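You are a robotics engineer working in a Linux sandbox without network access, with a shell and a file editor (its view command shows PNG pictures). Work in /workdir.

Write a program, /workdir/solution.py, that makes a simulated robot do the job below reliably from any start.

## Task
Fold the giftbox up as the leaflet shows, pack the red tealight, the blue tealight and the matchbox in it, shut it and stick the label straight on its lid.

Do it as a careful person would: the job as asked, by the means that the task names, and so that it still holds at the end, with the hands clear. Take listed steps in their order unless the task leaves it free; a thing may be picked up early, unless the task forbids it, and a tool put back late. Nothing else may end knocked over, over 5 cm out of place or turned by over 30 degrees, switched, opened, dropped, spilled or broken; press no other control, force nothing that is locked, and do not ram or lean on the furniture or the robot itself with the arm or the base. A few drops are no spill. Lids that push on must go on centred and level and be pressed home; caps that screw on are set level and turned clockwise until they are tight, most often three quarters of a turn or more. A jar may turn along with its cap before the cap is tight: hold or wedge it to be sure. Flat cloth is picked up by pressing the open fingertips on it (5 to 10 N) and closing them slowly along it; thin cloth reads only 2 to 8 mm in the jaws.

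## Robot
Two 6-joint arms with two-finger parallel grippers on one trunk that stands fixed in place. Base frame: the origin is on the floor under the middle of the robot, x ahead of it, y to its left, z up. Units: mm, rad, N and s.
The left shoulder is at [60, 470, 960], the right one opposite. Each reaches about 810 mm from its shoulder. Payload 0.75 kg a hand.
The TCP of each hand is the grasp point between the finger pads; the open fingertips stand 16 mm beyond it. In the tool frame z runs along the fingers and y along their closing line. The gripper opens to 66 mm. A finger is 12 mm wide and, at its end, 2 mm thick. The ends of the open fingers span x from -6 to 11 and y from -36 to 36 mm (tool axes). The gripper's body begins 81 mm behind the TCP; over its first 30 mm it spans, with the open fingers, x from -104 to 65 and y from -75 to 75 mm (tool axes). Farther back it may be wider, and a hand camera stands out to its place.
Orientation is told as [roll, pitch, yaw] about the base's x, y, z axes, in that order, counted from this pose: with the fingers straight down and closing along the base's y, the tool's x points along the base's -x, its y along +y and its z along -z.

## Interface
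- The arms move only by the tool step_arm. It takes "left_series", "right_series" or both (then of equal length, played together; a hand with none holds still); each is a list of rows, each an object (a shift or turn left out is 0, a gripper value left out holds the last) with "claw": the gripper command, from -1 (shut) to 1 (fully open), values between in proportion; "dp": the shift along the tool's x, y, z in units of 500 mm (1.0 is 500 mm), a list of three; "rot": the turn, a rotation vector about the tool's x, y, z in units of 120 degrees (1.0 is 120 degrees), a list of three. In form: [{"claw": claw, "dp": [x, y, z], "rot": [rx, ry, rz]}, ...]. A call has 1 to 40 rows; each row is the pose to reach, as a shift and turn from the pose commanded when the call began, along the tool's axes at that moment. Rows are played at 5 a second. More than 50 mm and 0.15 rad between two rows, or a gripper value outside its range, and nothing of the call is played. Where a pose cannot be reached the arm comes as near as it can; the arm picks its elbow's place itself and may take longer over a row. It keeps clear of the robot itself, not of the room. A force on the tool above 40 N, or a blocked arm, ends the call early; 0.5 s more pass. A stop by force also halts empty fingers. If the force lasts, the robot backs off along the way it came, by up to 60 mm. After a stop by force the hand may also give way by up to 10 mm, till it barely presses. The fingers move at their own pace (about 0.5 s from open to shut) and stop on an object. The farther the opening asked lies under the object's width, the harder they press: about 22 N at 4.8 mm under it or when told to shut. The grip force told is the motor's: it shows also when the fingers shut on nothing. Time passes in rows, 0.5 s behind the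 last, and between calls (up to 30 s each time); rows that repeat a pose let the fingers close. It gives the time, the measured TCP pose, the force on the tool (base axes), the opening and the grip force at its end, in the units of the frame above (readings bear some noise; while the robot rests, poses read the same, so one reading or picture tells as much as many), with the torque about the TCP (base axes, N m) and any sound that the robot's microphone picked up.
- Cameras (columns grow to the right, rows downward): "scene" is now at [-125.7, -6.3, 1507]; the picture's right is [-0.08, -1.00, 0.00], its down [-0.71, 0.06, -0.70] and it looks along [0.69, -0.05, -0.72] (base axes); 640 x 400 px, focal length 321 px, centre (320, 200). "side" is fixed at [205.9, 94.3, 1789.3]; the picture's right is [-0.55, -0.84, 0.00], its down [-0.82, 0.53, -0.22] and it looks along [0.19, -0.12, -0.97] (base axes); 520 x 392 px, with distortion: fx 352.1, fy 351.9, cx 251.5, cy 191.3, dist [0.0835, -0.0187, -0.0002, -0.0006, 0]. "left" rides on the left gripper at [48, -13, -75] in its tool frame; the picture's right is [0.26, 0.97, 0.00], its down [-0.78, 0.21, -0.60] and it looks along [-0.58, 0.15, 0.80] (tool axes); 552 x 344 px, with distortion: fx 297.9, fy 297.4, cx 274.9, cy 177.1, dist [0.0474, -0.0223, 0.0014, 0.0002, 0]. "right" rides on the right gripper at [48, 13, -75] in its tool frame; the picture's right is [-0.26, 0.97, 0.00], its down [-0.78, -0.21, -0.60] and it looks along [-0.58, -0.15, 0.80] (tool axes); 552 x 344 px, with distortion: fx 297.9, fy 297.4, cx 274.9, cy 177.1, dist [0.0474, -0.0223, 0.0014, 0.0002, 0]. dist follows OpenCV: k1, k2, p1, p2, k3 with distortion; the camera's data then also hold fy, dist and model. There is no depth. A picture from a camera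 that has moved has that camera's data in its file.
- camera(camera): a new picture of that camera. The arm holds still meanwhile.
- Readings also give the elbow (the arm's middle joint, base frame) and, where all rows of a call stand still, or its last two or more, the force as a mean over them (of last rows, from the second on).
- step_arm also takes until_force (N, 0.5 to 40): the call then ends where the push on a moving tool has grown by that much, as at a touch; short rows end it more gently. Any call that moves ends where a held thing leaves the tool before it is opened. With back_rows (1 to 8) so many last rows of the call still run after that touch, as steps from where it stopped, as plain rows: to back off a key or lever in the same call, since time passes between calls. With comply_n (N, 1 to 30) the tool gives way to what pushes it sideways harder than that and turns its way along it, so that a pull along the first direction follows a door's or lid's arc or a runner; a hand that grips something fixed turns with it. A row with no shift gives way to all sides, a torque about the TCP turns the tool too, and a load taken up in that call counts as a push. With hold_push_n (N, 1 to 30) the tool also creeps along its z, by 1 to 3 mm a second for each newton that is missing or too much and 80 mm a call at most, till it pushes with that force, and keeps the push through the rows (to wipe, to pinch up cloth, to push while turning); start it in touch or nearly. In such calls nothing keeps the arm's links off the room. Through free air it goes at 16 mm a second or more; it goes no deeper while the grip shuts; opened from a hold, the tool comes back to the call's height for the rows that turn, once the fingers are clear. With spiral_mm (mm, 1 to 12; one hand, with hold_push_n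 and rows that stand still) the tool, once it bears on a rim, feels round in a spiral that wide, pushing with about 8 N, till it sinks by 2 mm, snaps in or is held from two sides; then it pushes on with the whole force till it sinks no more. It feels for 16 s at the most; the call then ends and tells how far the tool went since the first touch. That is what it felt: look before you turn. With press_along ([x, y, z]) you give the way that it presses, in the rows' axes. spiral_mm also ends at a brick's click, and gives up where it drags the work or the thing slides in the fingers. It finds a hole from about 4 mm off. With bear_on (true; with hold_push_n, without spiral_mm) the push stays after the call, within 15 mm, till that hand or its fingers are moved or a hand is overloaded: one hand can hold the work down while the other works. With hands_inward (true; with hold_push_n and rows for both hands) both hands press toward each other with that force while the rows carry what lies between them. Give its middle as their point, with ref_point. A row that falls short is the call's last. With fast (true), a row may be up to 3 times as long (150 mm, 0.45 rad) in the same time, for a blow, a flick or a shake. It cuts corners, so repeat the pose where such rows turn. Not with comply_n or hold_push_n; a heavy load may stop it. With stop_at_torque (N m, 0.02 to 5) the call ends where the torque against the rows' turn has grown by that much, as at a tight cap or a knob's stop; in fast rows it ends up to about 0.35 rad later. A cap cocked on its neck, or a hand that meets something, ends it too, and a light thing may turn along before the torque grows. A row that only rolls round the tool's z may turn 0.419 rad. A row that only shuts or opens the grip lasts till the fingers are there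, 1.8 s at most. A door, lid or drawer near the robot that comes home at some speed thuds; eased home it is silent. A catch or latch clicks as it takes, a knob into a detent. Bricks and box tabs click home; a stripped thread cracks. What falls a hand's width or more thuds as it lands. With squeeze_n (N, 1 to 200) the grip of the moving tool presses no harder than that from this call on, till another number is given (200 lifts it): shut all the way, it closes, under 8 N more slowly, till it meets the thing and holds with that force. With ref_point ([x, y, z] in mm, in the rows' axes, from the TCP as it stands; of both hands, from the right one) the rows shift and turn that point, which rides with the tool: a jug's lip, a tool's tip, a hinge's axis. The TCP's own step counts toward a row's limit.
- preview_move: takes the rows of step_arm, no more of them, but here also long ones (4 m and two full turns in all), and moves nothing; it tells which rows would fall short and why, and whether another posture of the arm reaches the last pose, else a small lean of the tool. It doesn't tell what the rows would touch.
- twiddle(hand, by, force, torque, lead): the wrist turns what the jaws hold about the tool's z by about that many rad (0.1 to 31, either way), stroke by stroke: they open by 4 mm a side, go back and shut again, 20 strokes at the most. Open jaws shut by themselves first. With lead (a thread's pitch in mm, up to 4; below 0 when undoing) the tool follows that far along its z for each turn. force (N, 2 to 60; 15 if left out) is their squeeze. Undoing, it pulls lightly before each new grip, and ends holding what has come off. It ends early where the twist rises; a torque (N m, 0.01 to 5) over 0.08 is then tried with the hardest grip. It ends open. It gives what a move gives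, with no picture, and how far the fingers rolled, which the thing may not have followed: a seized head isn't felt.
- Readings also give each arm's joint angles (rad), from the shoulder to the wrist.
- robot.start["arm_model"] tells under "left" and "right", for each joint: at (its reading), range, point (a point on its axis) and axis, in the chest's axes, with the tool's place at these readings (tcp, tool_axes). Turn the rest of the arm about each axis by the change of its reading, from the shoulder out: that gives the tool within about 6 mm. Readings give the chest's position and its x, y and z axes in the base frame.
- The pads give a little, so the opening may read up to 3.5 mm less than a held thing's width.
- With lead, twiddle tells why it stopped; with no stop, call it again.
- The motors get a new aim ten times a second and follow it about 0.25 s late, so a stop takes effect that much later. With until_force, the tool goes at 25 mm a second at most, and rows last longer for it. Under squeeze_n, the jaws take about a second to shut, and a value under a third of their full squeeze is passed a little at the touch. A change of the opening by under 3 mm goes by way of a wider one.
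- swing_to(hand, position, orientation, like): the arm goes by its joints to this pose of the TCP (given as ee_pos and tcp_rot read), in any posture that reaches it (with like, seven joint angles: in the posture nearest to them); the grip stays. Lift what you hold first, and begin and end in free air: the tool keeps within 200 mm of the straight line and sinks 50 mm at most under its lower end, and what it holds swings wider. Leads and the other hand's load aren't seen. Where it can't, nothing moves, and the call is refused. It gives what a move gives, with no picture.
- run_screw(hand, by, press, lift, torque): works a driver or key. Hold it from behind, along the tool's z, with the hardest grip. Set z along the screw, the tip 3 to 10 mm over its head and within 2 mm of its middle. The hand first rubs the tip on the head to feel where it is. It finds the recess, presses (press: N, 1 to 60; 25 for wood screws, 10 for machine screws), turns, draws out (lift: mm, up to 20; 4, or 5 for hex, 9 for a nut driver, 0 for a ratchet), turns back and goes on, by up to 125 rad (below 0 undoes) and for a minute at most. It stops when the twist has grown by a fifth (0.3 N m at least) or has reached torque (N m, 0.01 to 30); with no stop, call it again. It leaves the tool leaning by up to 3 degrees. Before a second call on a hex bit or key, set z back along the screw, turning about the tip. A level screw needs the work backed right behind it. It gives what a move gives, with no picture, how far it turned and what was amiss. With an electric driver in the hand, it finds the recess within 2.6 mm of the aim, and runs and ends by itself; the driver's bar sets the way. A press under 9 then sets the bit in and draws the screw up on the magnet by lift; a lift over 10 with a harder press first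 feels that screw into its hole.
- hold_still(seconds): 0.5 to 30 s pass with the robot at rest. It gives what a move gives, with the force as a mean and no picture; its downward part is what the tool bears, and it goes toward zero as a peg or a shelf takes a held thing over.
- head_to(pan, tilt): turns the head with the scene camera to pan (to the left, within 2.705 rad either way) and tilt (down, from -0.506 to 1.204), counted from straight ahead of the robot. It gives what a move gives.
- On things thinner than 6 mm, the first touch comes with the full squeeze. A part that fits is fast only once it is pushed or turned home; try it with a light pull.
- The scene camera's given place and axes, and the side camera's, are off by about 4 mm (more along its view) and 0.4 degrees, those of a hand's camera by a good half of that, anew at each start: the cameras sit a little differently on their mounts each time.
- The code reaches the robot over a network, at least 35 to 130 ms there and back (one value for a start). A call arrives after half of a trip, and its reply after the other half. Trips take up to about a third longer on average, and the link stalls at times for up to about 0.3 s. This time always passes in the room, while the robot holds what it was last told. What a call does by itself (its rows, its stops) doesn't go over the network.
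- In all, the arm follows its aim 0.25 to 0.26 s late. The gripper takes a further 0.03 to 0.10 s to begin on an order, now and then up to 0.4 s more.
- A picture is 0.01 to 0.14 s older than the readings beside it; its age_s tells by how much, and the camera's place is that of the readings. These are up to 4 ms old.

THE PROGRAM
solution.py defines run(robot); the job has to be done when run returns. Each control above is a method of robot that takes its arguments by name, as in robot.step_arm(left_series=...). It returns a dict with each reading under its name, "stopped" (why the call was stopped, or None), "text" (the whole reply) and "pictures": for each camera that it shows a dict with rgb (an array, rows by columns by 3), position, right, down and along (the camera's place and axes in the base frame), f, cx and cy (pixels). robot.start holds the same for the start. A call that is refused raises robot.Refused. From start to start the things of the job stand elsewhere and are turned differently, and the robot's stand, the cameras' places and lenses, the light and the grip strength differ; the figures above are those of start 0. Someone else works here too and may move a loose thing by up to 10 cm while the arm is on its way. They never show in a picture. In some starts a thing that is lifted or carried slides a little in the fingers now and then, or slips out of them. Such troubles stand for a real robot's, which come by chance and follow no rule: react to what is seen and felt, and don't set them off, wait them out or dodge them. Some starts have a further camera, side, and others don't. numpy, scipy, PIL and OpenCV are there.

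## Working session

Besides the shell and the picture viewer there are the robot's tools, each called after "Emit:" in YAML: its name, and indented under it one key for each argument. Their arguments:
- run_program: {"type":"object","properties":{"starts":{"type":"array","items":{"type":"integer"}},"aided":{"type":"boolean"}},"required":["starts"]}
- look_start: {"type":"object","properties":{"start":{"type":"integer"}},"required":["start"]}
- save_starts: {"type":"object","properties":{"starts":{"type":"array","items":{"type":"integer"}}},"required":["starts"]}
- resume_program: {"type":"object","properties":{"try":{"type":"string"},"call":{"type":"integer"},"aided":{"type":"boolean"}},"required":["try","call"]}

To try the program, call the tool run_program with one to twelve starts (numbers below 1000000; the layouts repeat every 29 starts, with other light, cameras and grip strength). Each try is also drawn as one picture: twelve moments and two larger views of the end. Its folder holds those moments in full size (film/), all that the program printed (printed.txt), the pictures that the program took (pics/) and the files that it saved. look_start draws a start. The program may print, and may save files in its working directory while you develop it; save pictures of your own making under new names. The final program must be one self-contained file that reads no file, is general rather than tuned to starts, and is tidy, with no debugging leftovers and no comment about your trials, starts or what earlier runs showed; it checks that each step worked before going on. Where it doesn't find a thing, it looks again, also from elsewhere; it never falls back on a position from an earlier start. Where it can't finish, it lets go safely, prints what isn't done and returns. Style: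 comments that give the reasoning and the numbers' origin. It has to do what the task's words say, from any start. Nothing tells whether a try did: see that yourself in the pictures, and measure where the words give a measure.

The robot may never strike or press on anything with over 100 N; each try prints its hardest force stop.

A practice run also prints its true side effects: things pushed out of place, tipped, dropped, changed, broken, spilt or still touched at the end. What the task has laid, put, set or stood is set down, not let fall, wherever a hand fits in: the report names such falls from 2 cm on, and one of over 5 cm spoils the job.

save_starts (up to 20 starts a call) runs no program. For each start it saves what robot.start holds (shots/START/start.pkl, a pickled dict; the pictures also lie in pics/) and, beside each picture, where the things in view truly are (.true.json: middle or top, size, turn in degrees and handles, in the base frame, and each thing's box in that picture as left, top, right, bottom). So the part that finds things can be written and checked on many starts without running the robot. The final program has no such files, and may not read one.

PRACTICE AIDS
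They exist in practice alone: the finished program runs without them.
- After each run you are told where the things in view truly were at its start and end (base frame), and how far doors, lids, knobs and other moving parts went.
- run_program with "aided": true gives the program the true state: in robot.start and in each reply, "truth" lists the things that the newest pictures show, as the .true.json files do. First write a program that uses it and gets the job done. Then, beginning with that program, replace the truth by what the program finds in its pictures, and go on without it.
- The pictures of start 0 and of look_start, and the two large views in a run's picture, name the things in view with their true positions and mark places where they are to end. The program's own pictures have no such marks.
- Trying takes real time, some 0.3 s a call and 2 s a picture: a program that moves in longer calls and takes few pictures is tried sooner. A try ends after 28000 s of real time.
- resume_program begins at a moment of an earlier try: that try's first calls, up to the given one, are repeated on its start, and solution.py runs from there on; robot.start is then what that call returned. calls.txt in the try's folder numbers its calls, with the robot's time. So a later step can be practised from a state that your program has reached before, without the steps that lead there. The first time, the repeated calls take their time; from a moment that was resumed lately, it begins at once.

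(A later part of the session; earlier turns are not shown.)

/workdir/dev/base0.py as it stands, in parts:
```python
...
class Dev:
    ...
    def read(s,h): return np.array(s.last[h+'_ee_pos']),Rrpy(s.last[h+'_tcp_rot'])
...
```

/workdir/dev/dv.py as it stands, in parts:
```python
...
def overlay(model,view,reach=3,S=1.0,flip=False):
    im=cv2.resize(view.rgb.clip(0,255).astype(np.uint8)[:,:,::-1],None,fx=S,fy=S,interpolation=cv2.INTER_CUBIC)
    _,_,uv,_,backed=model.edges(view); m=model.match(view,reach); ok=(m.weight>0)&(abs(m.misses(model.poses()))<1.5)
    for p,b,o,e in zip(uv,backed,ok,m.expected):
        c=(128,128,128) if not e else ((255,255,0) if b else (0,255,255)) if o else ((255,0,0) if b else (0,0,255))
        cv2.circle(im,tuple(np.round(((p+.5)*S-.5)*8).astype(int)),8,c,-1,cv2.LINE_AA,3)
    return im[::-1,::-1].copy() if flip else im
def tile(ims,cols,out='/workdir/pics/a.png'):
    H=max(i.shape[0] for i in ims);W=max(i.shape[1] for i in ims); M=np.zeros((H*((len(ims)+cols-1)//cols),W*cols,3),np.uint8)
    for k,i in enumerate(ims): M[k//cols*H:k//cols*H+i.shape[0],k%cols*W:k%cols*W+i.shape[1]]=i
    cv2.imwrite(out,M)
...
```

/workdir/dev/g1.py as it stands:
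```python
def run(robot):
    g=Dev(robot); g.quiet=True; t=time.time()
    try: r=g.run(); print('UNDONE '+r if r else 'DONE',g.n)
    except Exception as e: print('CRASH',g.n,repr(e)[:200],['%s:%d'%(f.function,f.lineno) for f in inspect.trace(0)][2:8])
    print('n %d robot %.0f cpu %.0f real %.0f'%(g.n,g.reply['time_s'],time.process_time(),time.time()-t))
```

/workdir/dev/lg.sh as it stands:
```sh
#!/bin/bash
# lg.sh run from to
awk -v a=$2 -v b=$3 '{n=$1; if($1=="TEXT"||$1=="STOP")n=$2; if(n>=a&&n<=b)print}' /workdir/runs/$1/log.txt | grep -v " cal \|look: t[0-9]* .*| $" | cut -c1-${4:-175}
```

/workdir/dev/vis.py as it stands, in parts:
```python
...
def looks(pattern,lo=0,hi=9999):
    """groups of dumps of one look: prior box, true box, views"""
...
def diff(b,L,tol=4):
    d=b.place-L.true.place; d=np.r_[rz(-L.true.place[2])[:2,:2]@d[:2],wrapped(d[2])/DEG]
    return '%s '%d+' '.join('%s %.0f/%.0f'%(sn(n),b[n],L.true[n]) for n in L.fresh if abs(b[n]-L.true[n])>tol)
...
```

```bash
cd /workdir; dev/lg.sh 099_start11 335 440 150; for s in 28 18 2 25 8 24 7 11 17 23; do echo == $s $(grep -h "seated\|rocked\|click\|pressed home\|squeezed" runs/099_start$s/log.txt | awk '{if($1=="TEXT")printf "CLICK "; else {o=""; for(i=1;i<=NF;i++) if($i~/^o[0-9]/)o=$i; printf "%s(%s,%s) ",$2,$4,o}}'); done
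```

```text
350 look:  t802 r e[ 0.8  0.2 -2.5] F[ 2 -3  0] o66.0 | Rout 39, b 92, box off [-0.6 -1.8  0.3] t0, f 86, lid 2
353 pushed t810 r e[-1.1  0.2  0.7] F[ 3 -5  3] o55.7 | Rbear 90, Rfear 90, Rin 19, Rout 90, Rtop 73
354 straddled t811 r e[ 2.2 -1.1 -2.4] F[ 7 -5  2] o36.9 | Rtop 79
355 down t819 r e[-3.5 -0.7  1.4] F[ 2 -1  0] o12.6 | Rin 65, Rtop 98, box off [-0.6 -1.8  0.3] t0
356 squeezed t822 r e[-3.3 -0.5  1.6] F[ 3 -3  2] o12.0 | Rin 71, Rtop 93, box off [-0.6 -1.8  0.3] t0
357 rocked t829 r e[ 0.  -0.3  2.3] F[ 5 -4  4] o5.9 | Rin 109, Rtop 72, box off [-0.6 -1.8  0.3] t0
   TEXT 358 heard: click
358 seated t831 r e[-0.5 -0.1  0.5] F[ 5 -3  7] o5.9 | Rin 91, Rtop 90, box off [-0.6 -1.8  0.3] t0
367 FAR ('top', 1) 96/88 t842 r e[ 0.8 -1.1 -0.8] F[ 1 -4  0] o65.9 | b 89
367 ok lock_side 1 [89, 96, 90] t842 r e[ 0.8 -1.1 -0.8] F[ 1 -4  0] o65.9 | 
375 FAR ('top', 1) 96/88 t853 l e[-0.5 -0.  -1.2] F[-2 -4 -1] o66.0 | 
385 upright t872 l e[-1.5 -0.2 -1.1] F[-3 -3  2] o24.8 | Lin 19, Lout 7, Ltop 56
387 pinched t875 l e[-0.2  0.5  0.1] F[-2 -2  1] o0.7 | Lin 23, Lout 6, Ltop 58
389 raised t884 l e[-1.6  0.6 -2.8] F[-3  0 -1] o0.7 | Lin 9, Lout 71, Ltop 27
395 FAR ('top', 1) 97/88 t894 l e[-1.3 -0.5 -1.7] F[-2 -5  0] o66.0 | Lin 11, Ltop 30, box off [ 1.6 -0.6  0.1] t0
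395 ok raise_outer -1 [37] t894 l e[-1.3 -0.5 -1.7] F[-2 -5  0] o66.0 | box off [ 1.6 -0.6  0.1] t0
412 FAR ('top', 1) 97/88 t929 l e[-1.   0.8 -1.9] F[-1 -3  0] o65.4 | Lout 39, box off [ 1.4 -0.3  0.1] t0, f 88
417 pushed t939 l e[0.2 0.3 1.3] F[-3 -3  2] o55.7 | Lfear 89, Lin 21, Lout 87, Ltop 71, box off [ 1.4 -0.3  0.1] t0
418 straddled t940 l e[-2.2 -1.7 -2.1] F[-6 -5  3] o36.8 | Lout 90, Ltop 74, box off [ 1.4 -0.3  0.1] t0
419 down t948 l e[3.7 0.6 1.5] F[-3 -2  1] o12.4 | Lbear 89, Lin 64, Ltop 98, box off [ 1.4 -1.3  0.1] t0
420 squeezed t951 l e[3.1 0.9 1.8] F[-3 -2  1] o12.2 | Lin 68, Ltop 96, box off [ 1.4 -1.3  0.1] t0
421 rocked t958 l e[ 0.6 -0.1  2. ] F[-5 -5  5] o5.7 | Lin 105, Ltop 76, box off [ 1.4 -1.3  0.1] t0
   TEXT 422 heard: click
422 seated t960 l e[ 0.3 -0.   0.8] F[-2 -3  2] o5.8 | Lin 91, Ltop 90, box off [ 1.4 -1.3  0.1] t0
431 FAR ('top', -1) 98/89 ('top', 1) 97/88 t971 l e[-0.9  0.5 -0.8] F[-2 -4  0] o65.9 | box off [ 2.4 -0.1 -0.2] t0
431 ok lock_side -1 [89, 98, 89] t971 l e[-0.9  0.5 -0.8] F[-2 -4  0] o65.9 | box off [ 2.4 -0.1 -0.2] t0
439 FAR ('top', -1) 98/89 ('top', 1) 96/88 t982 r e[ 0.6  0.3 -1.1] F[ 1 -3  1] o65.7 | box off [-0.2 -1.3  0.1] t0
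== 28 squeezed(r,o9.2) rocked(r,o5.8) CLICK seated(r,o5.8) squeezed(l,o5.9) CLICK seated(l,o5.9)
== 18 squeezed(r,o6.0) CLICK seated(r,o6.1) squeezed(l,o8.6) rocked(l,o5.9) CLICK seated(l,o6.0)
== 2 squeezed(r,o5.8) CLICK seated(r,o5.8) squeezed(l,o5.6) CLICK seated(l,o5.6)
== 25 squeezed(r,o5.8) CLICK seated(r,o5.9) squeezed(l,o6.0) CLICK seated(l,o6.0)
== 8 squeezed(r,o9.1) rocked(r,o5.8) CLICK seated(r,o5.8) squeezed(l,o5.6) CLICK seated(l,o5.7)
== 24 squeezed(r,o5.5) CLICK seated(r,o5.6) squeezed(l,o10.7) rocked(l,o5.9) CLICK seated(l,o5.9)
== 7 squeezed(r,o8.6) rocked(r,o5.5) CLICK seated(r,o5.7) squeezed(l,o8.6) rocked(l,o5.5) CLICK seated(l,o5.6)
== 11 squeezed(r,o12.0) rocked(r,o5.9) CLICK seated(r,o5.9) squeezed(l,o12.2) rocked(l,o5.7) CLICK seated(l,o5.8)
== 17 squeezed(r,o5.8) CLICK seated(r,o5.9) squeezed(l,o11.9) rocked(l,o5.8) CLICK seated(l,o5.8)
== 23 squeezed(r,o12.8) rocked(r,o6.4) CLICK seated(r,o6.2) squeezed(l,o11.0) rocked(l,o5.6) CLICK seated(l,o5.6)
```

```bash
cd /workdir/dev; sed -n 1,62p p4_shapes.py; cat > t8.py <<'E'
exec(open('vis.py').read())
ims=[]
for pat,lo,hi in (('099_start18',614,614),('099_start11',575,575)):
  for L in looks(pat,lo,hi):
    print(L.tag,diff(L.prior,L),L.true.folds)
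    for v in L.views[1:]: ims.append(overlay(L.true,v,S=1.35,flip=True))
tile(ims,2)
E
python3 t8.py
```

```text
# ---------------------------------------------------------------- the box's geometry
# Box axes: X to the right, Y toward the lid, Z up, from the middle of the floor panel, on the mat.
# Outlines and creases (mm) are measured on the flat blank. The card is 2 mm thick and folds about
# its middle; a positive angle folds a panel toward the side that lies up.

CARD = 2.0
MIDDLE = (0, 66, 0)                      # of the flat blank
RIM = 49.0                               # height of the finished tray


def both_sides(half):
    return half + [(-x, y) for x, y in half[::-1]]


def blank_panels():
    """name: (the panel it hangs on, a point of its crease, the way it points from there, outline)."""
    ear = [(113.5, 48), (151, 48), (155.5, 52), (155.5, 75.5), (132, 90.2), (113.5, 91.5)]
    panels = {
        "floor": (None, (0, 0), (0, 1), both_sides([(116, -46), (116, 46)])),
        "front": ("floor", (0, -46), (0, -1), both_sides([(113.3, -46), (113.3, -93)])),
        "back": ("floor", (0, 46), (0, 1), both_sides([(113.3, 46), (113.3, 93)])),
        "lid": ("back", (0, 93), (0, 1), both_sides([(108, 93), (108, 183)])),
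        "tuck": ("lid", (0, 183), (0, 1), both_sides([(104, 183), (104, 207), (101, 214), (97, 219.5),
                                                      (92, 223), (85, 225)]))}
    for s in (-1, 1):
        for name, parent, x, outline in (
                ("outer", "floor", 116, [(116, -47), (163, -47), (163, 47), (116, 47)]),
                ("top", ("outer", s), 163, [(163, -44), (168, -44), (168, 44), (163, 44)]),
                ("inner", ("top", s), 168, [(168, -44), (213.4, -40.8), (213.4, 40.8), (168, 44)]),
                ("front ear", "front", 113.5, [(x, -y) for x, y in ear]),
                ("back ear", "back", 113.5, ear),
                ("wing", "lid", 107.5, [(107.5, 95), (118, 98), (128, 105.5), (137.5, 117), (147, 133.5),
                                        (147, 165), (107.5, 178.8)])):
            panels[name, s] = (parent, (s * x, 0), (s, 0), [(s * x, y) for x, y in outline])
    return panels


PANELS = blank_panels()


def panel_poses(angles, box=np.eye(4)):
    """For each panel, the motion that takes it from the flat blank to these angles (degrees)."""
    poses = {}
    for name, (parent, point, way, _) in PANELS.items():
        pivot = np.array([*point, CARD / 2])
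        R = turn(angles.get(name, 0) * DEG * np.array([way[1], -way[0], 0.0]))
        poses[name] = (box if parent is None else poses[parent]) @ frame(R, pivot - R @ pivot)
    return poses


def along_outline(outline, step):
    """Points at most `step` apart round an outline."""
    corners = np.array(outline, float)
    return np.vstack([np.linspace(a, b, int(np.ceil(np.linalg.norm(b - a) / step)), endpoint=False)
                      for a, b in zip(corners, np.roll(corners, -1, 0))])


def panel_points(outline, step=7.0):
    """Points in a panel's middle plane: close together on its rim, a grid within."""
    corners = np.array(outline, np.float32)
099s18/614 [1.8 1.  0.1] fr 89/83 Rfe 79/89 [ 0.  82.8 91.6 90.6 88.7 90.  89.6 92.4 84.1 84.4 94.  89.4 89.3 89.9 89.3 81.3 97.1]
099s11/575 [ 2.1  0.7 -0.3] li 90/76 tu 90/97 Rin 92/83 Rfe 79/89 Rwi 102/110 [  0.   85.   91.2  76.5  97.3  90.7  98.7  85.9  84.1  85.3  97.4  89.5  97.3  82.6  89.3  79.5 110.3]
```

View /workdir/pics/a.png

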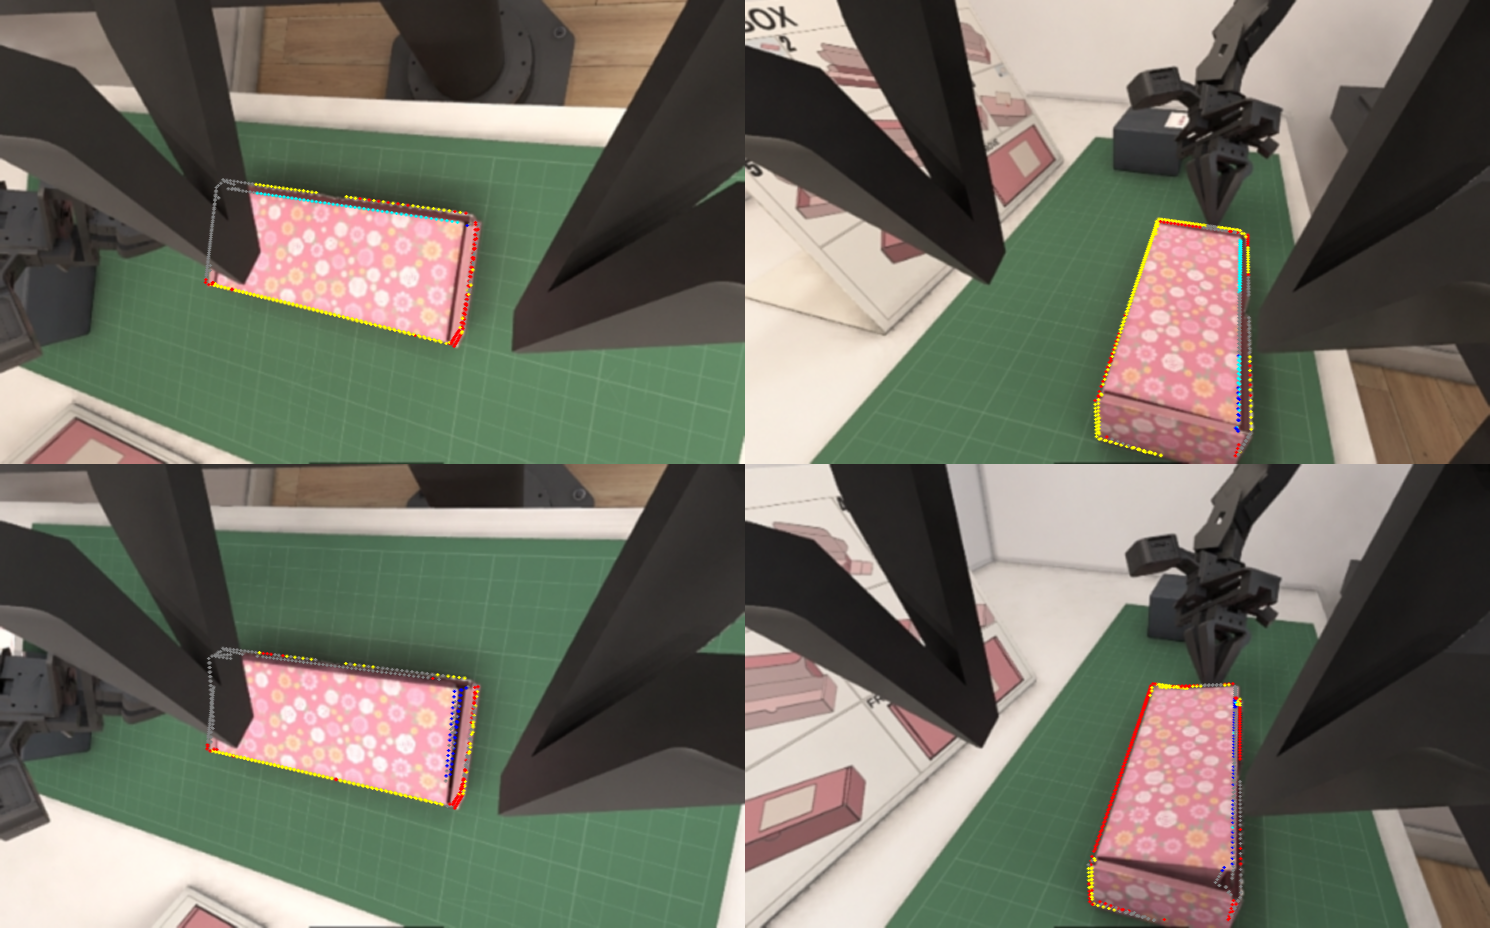

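```bash
cd /workdir/dev; wc -l p*.py dv.py g1.py; cat pb_shut.py
```

```text
   137 p1_kin.py
   104 p2_arm.py
   136 p3_rig.py
   112 p4_shapes.py
    57 p5_strokes.py
   368 p6_sight.py
   188 p6_things.py
   130 p7_room.py
   159 p8_hands.py
   475 p9_fold.py
   160 pa_pack.py
    47 pb_shut.py
   132 pc_label.py
   132 pd_job.py
   116 plan.py
   126 dv.py
     5 g1.py
  2584 total


# ---------------------------------------------------------------- shutting the lid

def lid_spots(lid, tuck):
    """Where (Y, Z) the fingertips touch the outside of the lid and of the tuck, on both sides of their crease."""
    poses = panel_poses({"back": 90, "lid": lid, "tuck": tuck})
    return apply(poses["lid"], [0, 160, 0])[1:], apply(poses["tuck"], [0, 204, 0])[1:]


class Closer(Packer):
    def shut(self, side):
        """One finger swings the lid, the other bends the tuck in so that it passes inside the front wall."""
        hand = side_hand(side)
        self.hold_rim(side)

        def jaws(lid, rear, front, share=1):
            y, z = rear - front
            R = rx(np.arctan2(z, y)) @ orient(side * 10, 0, side * 90)
            # The lid's crease takes 3 N to break and 1.8 N from then on.
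            push = np.interp(lid, [0, 8, 22, 35], [0, 3, 3, 1.8]) * np.array([0, -np.cos(lid * DEG), -np.sin(lid * DEG)])
            return frame(R, [-side * 15, *(rear + front) / 2] - R @ TIP), np.hypot(y, z), share * push

        def lid_only(lid, lean=0, opening=62):
            rear = lid_spots(lid, 0)[0]
            return jaws(lid, rear, rear - opening * np.array([np.cos(lean * DEG), np.sin(lean * DEG)]))

        def both(lid, tuck):
            return jaws(lid, *lid_spots(lid, tuck), 0.55)

        start, tuck = min(self.box["lid"], 45) - 5, self.box["tuck"]
        self.approach(hand, *lid_only(start)[:2], [0, 0, 45])
        self.do(hand, [lid_only(lid) for lid in arc(start, 48, 5)], 50)
        self.box["lid"] = 48
        self.glance(hand)
        self.do(hand, [both(49, angle) for angle in arc(tuck - 12, 119)], 30)
        self.note("tuck bent")
        self.do(hand, [both(56, 120), both(63, 120), both(70, 117), both(77, 112)], 25)
        self.note("tuck in")
        self.do(hand, [lid_only(78, 28, 40), lid_only(80, 10, 52)], 30)
        self.note("let go")
        self.do(hand, [lid_only(lid, 10, 52) for lid in (84, 90)], 20)
        self.note("down")
        self.do(hand, [lid_only(90, 10, 52)[:2] + ([0, 0, -force],) for force in (5, 10, 10, 10, 0)])
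        self.note("pressed")
        self.withdraw(hand, [0, 0, 50], speed=30)
        self.box["lid"] = self.box["tuck"] = 90
```

```bash
cd /workdir/dev; cat p8_hands.py; cat pd_job.py
```

```text
# ---------------------------------------------------------------- moving about and looking

class Unfinished(Exception):
    """The job cannot go on."""


def side_hand(side):
    return RIGHT if side > 0 else LEFT


def mirrored(lean, side):
    """Leans are written for the right hand on the box's right side."""
    return np.array([side * lean[0], lean[1], side * lean[2]], float)


AT_REST = (330, 360, MAT + 190), (15, 0, 20)        # fingertips (x, outward, z) and lean of an idle hand

# Fingertips (from the middle of the blank) and leans for calibrating: from high up to low down,
# with the turns of the wrist that the folding needs.
CALIBRATION = [((90, -30, 150), (10, 15, 0)), ((150, 0, 110), (10, 0, 85)), ((110, 50, 70), (15, 5, 170)),
               ((100, 0, 50), (35, 5, 130)), ((90, 20, 50), (38, 12, 70)), ((110, -20, 45), (35, 10, 0)),
               ((120, 0, 45), (5, -18, -45)), ((150, -70, 50), (-8, 22, 25))]


# To check the box, a hand looks at its side of it from above and from outside. With the target at
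# IN_VIEW (tool axes), most of the box shows beyond or between the open fingers.
IN_VIEW = (-62, 0, 175)
VIEW_LEANS = ((12, -40, 180), (20, -5, 90))
LOW, HIGH = (105, 10, 25), (85, 20, 95)  # targets in box axes: the tray, the upright lid


class Worker(Rig):
    """The robot, with what it knows of the room."""

    def __init__(self, robot):
        super().__init__(robot)
        self.room = Room(self.arms)
        self.head_error = np.zeros(6)
        self.board, self.label, self.things = None, None, {}
        self.pinning = {}                # hand: the pose at which it holds the box down

    @property
    def box(self):
        return self.room.box

    def travel(self, hand, T, claw=None, speed=180, without=(), carrying=False):
        """Through free air to T; the jaws go to `claw` once the hand has drawn away."""
        arm = self.arms[hand]
        claw = arm.claw if claw is None else claw
        q = arm.reading_for(T)
        if (q < JOINT_MIN).any() or (q > JOINT_MAX).any() or np.linalg.norm(arm.pose_at(q) - T) > 2:
            raise Mishap("out of reach")
        self.unpin(hand)
        keys = self.room.route(hand, T, claw, self.room.obstacles(hand, without=without))
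        if arm.adrift:
            self.move({hand: [keys[0]]})
            self.swing(hand, keys[0])
        paths = [(arm.goal, arm.claw, np.zeros(3))]
        # Thin the keys out to rows of even pace.
        dense = [blend(A, B, (k + 1) / n) for A, B in zip([arm.goal] + keys, keys)
                 for n in [rows_between(A, B, 20)] for k in range(n)]
        away = rows_between(arm.goal, keys[0], 20)
        for k, (pose, after) in enumerate(zip(dense, dense[1:] + [None])):
            if after is None or rows_between(paths[-1][0], after, speed) > 1 or k == away - 1:
                paths.append((pose, claw if k >= away else arm.claw, np.zeros(3)))
        self.play({hand: paths[1:]}, free=True, carrying=carrying)
        if arm.adrift:
            self.swing(hand, T)

    def unpin(self, hand):
        if self.pinning.pop(hand, None) is not None:
            T = self.arms[hand].goal
            self.move({hand: [T, shifted(T, [0, 0, 18])]}, 60)

    def attempt(self, step, *arguments):
        """Returns whether the step ran through."""
        try:
            step(*arguments)
            return True
        except Mishap as mishap:
            self.note("MISHAP", step.__name__, mishap)
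            self.draw_back()
            return False

    def draw_back(self):
        """A working hand lets go of the card and leaves along its fingers."""
        for hand, arm in self.arms.items():
            if hand not in self.pinning and self.room.gap(hand, arm.goal, 66, self.room.obstacles(hand)) < 20:
                claw = arm.claw if hand in self.room.laden else claw_for(min(66, arm.opening + 14))
                out = shifted(arm.goal, -35 * arm.goal[:3, 2])
                with contextlib.suppress(Mishap):
                    self.move({hand: [(arm.goal, claw)] * 3 + [out, shifted(out, [0, 0, 25])]}, 50)

    def rest(self, hand, aside=0):
        (x, y, z), lean = AT_REST
        side = MIRROR[hand]
        self.travel(hand, frame(AHEAD, (x, -side * (y + aside), z)) @ tip_at((0, 0, 0), mirrored(lean, side)), 1)

    def eased(self, hand, T, margin):
        """T, drawn toward the shoulder until it is in easy reach and raised until it is clear."""
        obstacles = self.room.obstacles(hand)
        for _ in range(25):
            if strain(self.arms[hand], T) > 0.3:
                T = shifted(T, 12 * unit((shoulder(hand) - T[:3, 3]) * [1, 1, 0]))
            elif self.room.gap(hand, T, 66, obstacles) < margin:
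                T = shifted(T, [0, 0, 10])
        return T

    def view(self, camera):
        picture = self.call("camera", camera=camera)["pictures"][camera]
        if camera in HANDS:
            return hand_view(self.arms[camera], picture)
        given = camera_pose(picture)
        return View(picture, lambda: given @ frame(turn(self.head_error[:3]), self.head_error[3:]))

    def view_from(self, hand, T, margin):
        """A picture by the open hand from about T. If the hand is stopped on its way, it looks from there."""
        self.attempt(self.travel, hand, self.eased(hand, T, margin), 1, 230)
        return self.view(hand)

    def observe(self, side, target):
        """Pictures of one side of the box: the scene camera's, then two by that side's hand."""
        hand, views = side_hand(side), []
        poses = [self.box.frame @ frame(R, np.multiply(target, [side, 1, 1]) - R @ IN_VIEW)
                 for R in (orient(*mirrored(lean, side)) for lean in VIEW_LEANS)]
        for T in poses:
            views.append(self.view_from(hand, T, 25))
        return [self.view("scene")] + views

    def look(self, side, target=LOW, doubtful=()):
        locate(self.box, self.observe(side, target), doubtful)

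    def glance(self, *hands):
        """A look from where the hands are."""
        locate(self.box, [self.view(camera) for camera in ("scene",) + hands])

    def calibrate(self, hand):
        """Learn the arm's errors from how the flat blank shows in its camera. Returns whether that worked."""
        arm, side, views = self.arms[hand], MIRROR[hand], []
        middle = frame(AHEAD, apply(self.box.frame, MIDDLE))
        with arm.relearning():
            arm.error[:] = 0
        for n, ((x, y, z), lean) in enumerate(CALIBRATION):
            T = middle @ tip_at((side * x, y, z), mirrored(lean, side))
            self.travel(hand, self.eased(hand, T, 35 if n < 2 else 20), 1)
            views.append(self.view(hand))
            with arm.relearning():
                matches = fit(self.box, views, [(arm.error, 0 * arm.SPREAD, arm.SPREAD)],
                              (70, 50, 35, 25, 15, 8, 4) if n < 2 else (25, 12, 6, 4))
            self.note("cal", hand, n, "%.2f %.2f" % (agreement(self.box, matches[-1:]), agreement(self.box, matches)))
            # The hand goes low from the third pose on, which is safe only if the pictures agree so far.
            if n and agreement(self.box, matches) < 0.6:
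                return False
        return True

    def note(self, *words):
        pass


# ---------------------------------------------------------------- the job

class Job(Labeller):
    def find_box(self):
        """The blank and all else, with both hands out of the scene camera's way."""
        for hand in HANDS:
            self.rest(hand, 190)
        for pan, tilt in ((0, 0.88), (-0.25, 0.95), (0.25, 0.8)):
            self.call("head_to", pan=pan, tilt=tilt)
            view = self.view("scene")
            box = find_blank(view)
            if box is not None and (self.sight_label(view) or self.label is not None):
                self.room.box, self.board = box, self.board or Board(view)
                self.room.leaflet = self.board.high[0] + 45
                for name in SLOTS:
                    self.sighted(self.things.setdefault(name, Thing(name, [*self.board.left_part, 0])), view)
                return
        raise Unfinished("the flat giftbox and the label's feeder are not both to be seen")

    def survey(self):
        """The blank is the measure for both arms, so it must not have been moved meanwhile."""
        self.find_box()
        for hand in HANDS:
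            for _ in range(4):
                before = self.box.frame
                fits = self.calibrate(hand)
                self.find_box()
                if fits and np.abs(apply(self.box.frame - before, [[-150, 0, 0], [150, 0, 0]])).max() < 4:
                    break
                self.note("RETRY cal", hand, fits)
            else:
                raise Unfinished("the hands' cameras do not agree with the scene camera")

    def lay_out(self):
        """Square to the robot, within both arms' reach, with room for the right hand beside the feeder."""
        place = np.array([np.clip(self.board.low[0] + 92, 385, 420), np.clip(self.label.frame[1, 3] + 380, 0, 80), -90 * DEG])

        def misplaced():
            off = self.box.place - place
            return max(np.linalg.norm(off[:2]) / 11, abs(wrapped(off[2])) / (3 * DEG))

        for thing in self.things.values():
            if thing.name not in self.room.solids:
                self.find(thing)
        for _ in range(7):
            if abs(wrapped(place[2] - self.box.place[2])) < 25 * DEG:
                break
            self.clear_away([place], True)
            self.attempt(self.turn_blank, (place[2] - self.box.place[2]) % (2 * np.pi))
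            self.find_box()
        else:
            raise Unfinished("the blank could not be turned round")
        self.clear_away([self.box.place, place], False)
        self.look(-1)
        self.bring([("top", -1), ("inner", -1)], 25, self.crease_flap, -1)
        for n in range(3):
            if misplaced() > 1:
                self.attempt(self.drag_blank, place)
                self.look(-1)
                self.note("RETRY drag" if misplaced() > 1 else "ok drag", self.box.place - place, wrapped(self.box.place[2] - place[2]) / DEG)
        if misplaced() > 3:
            raise Unfinished("the blank could not be drawn into reach")

    def raise_walls(self):
        self.bring(["front"], 19, self.break_wall, -1, "front")
        self.bring(["back"], 23, self.break_wall, -1, "back")
        self.bring(["front"], 80, self.raise_front, -1)
        self.bring(["back"], 80, self.raise_back, -1)

    def fold_ears(self):
        for side in (-1, 1):
            for name in ("back ear", "front ear"):
                self.bring([(name, side)], 73, self.fold_ear, side, name)

    def fold_sides(self):
        self.bring([("top", 1), ("inner", 1)], 25, self.crease_flap, 1)
        for side in (1, -1):
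            creases = [("outer", side), ("top", side), ("inner", side)]
            self.bring(creases[:1], 28, self.raise_outer, side)
            self.bring(creases, 250, self.lock_side, side)
            if "click" not in self.heard:
                self.bring(creases, 250, self.press_home, side)

    def pack_things(self):
        self.look(1)
        for thing in self.things.values():
            self.handle(thing, lambda: self.packed(thing, 14), self.pack)
            if not self.packed(thing):
                raise Unfinished(f"the {thing.name} could not be packed")

    def shut_box(self):
        side = -1 if self.box.place[1] > 0 else 1
        self.look(-1, HIGH)
        self.bring([("wing", -side)], 78, self.fold_wing, -side)
        self.bring(["tuck"], 58, self.fold_tuck, side)
        self.bring([("wing", side)], 78, self.fold_wing, side)
        self.bring(["lid"], 84, self.shut, side)

    def label_box(self):
        self.look(1)
        self.look(-1)
        for _ in range(3):
            if self.attempt(self.peel):
                break
        else:
            raise Unfinished("the label could not be taken from its feeder")
        self.stick()
        self.check_label()

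    def let_go(self):
        """Whatever has happened, nothing stays in the hands and both go clear."""
        self.put_back()
        self.draw_back()
        for hand in HANDS:
            self.attempt(self.rest, hand)

    def run(self):
        """Returns what is not done."""
        steps = [(self.survey, "finding the things"), (self.lay_out, "laying out the blank"),
                 (self.raise_walls, "raising the walls"), (self.fold_ears, "folding the ears in"),
                 (self.fold_sides, "folding the side walls"), (self.pack_things, "packing"),
                 (self.shut_box, "shutting the box"), (self.label_box, "labelling")]
        try:
            while steps:
                steps[0][0]()
                del steps[0]
        except (Unfinished, Mishap) as trouble:
            return f"{', '.join(name for _, name in steps)} ({trouble})"
        finally:
            self.let_go()
```

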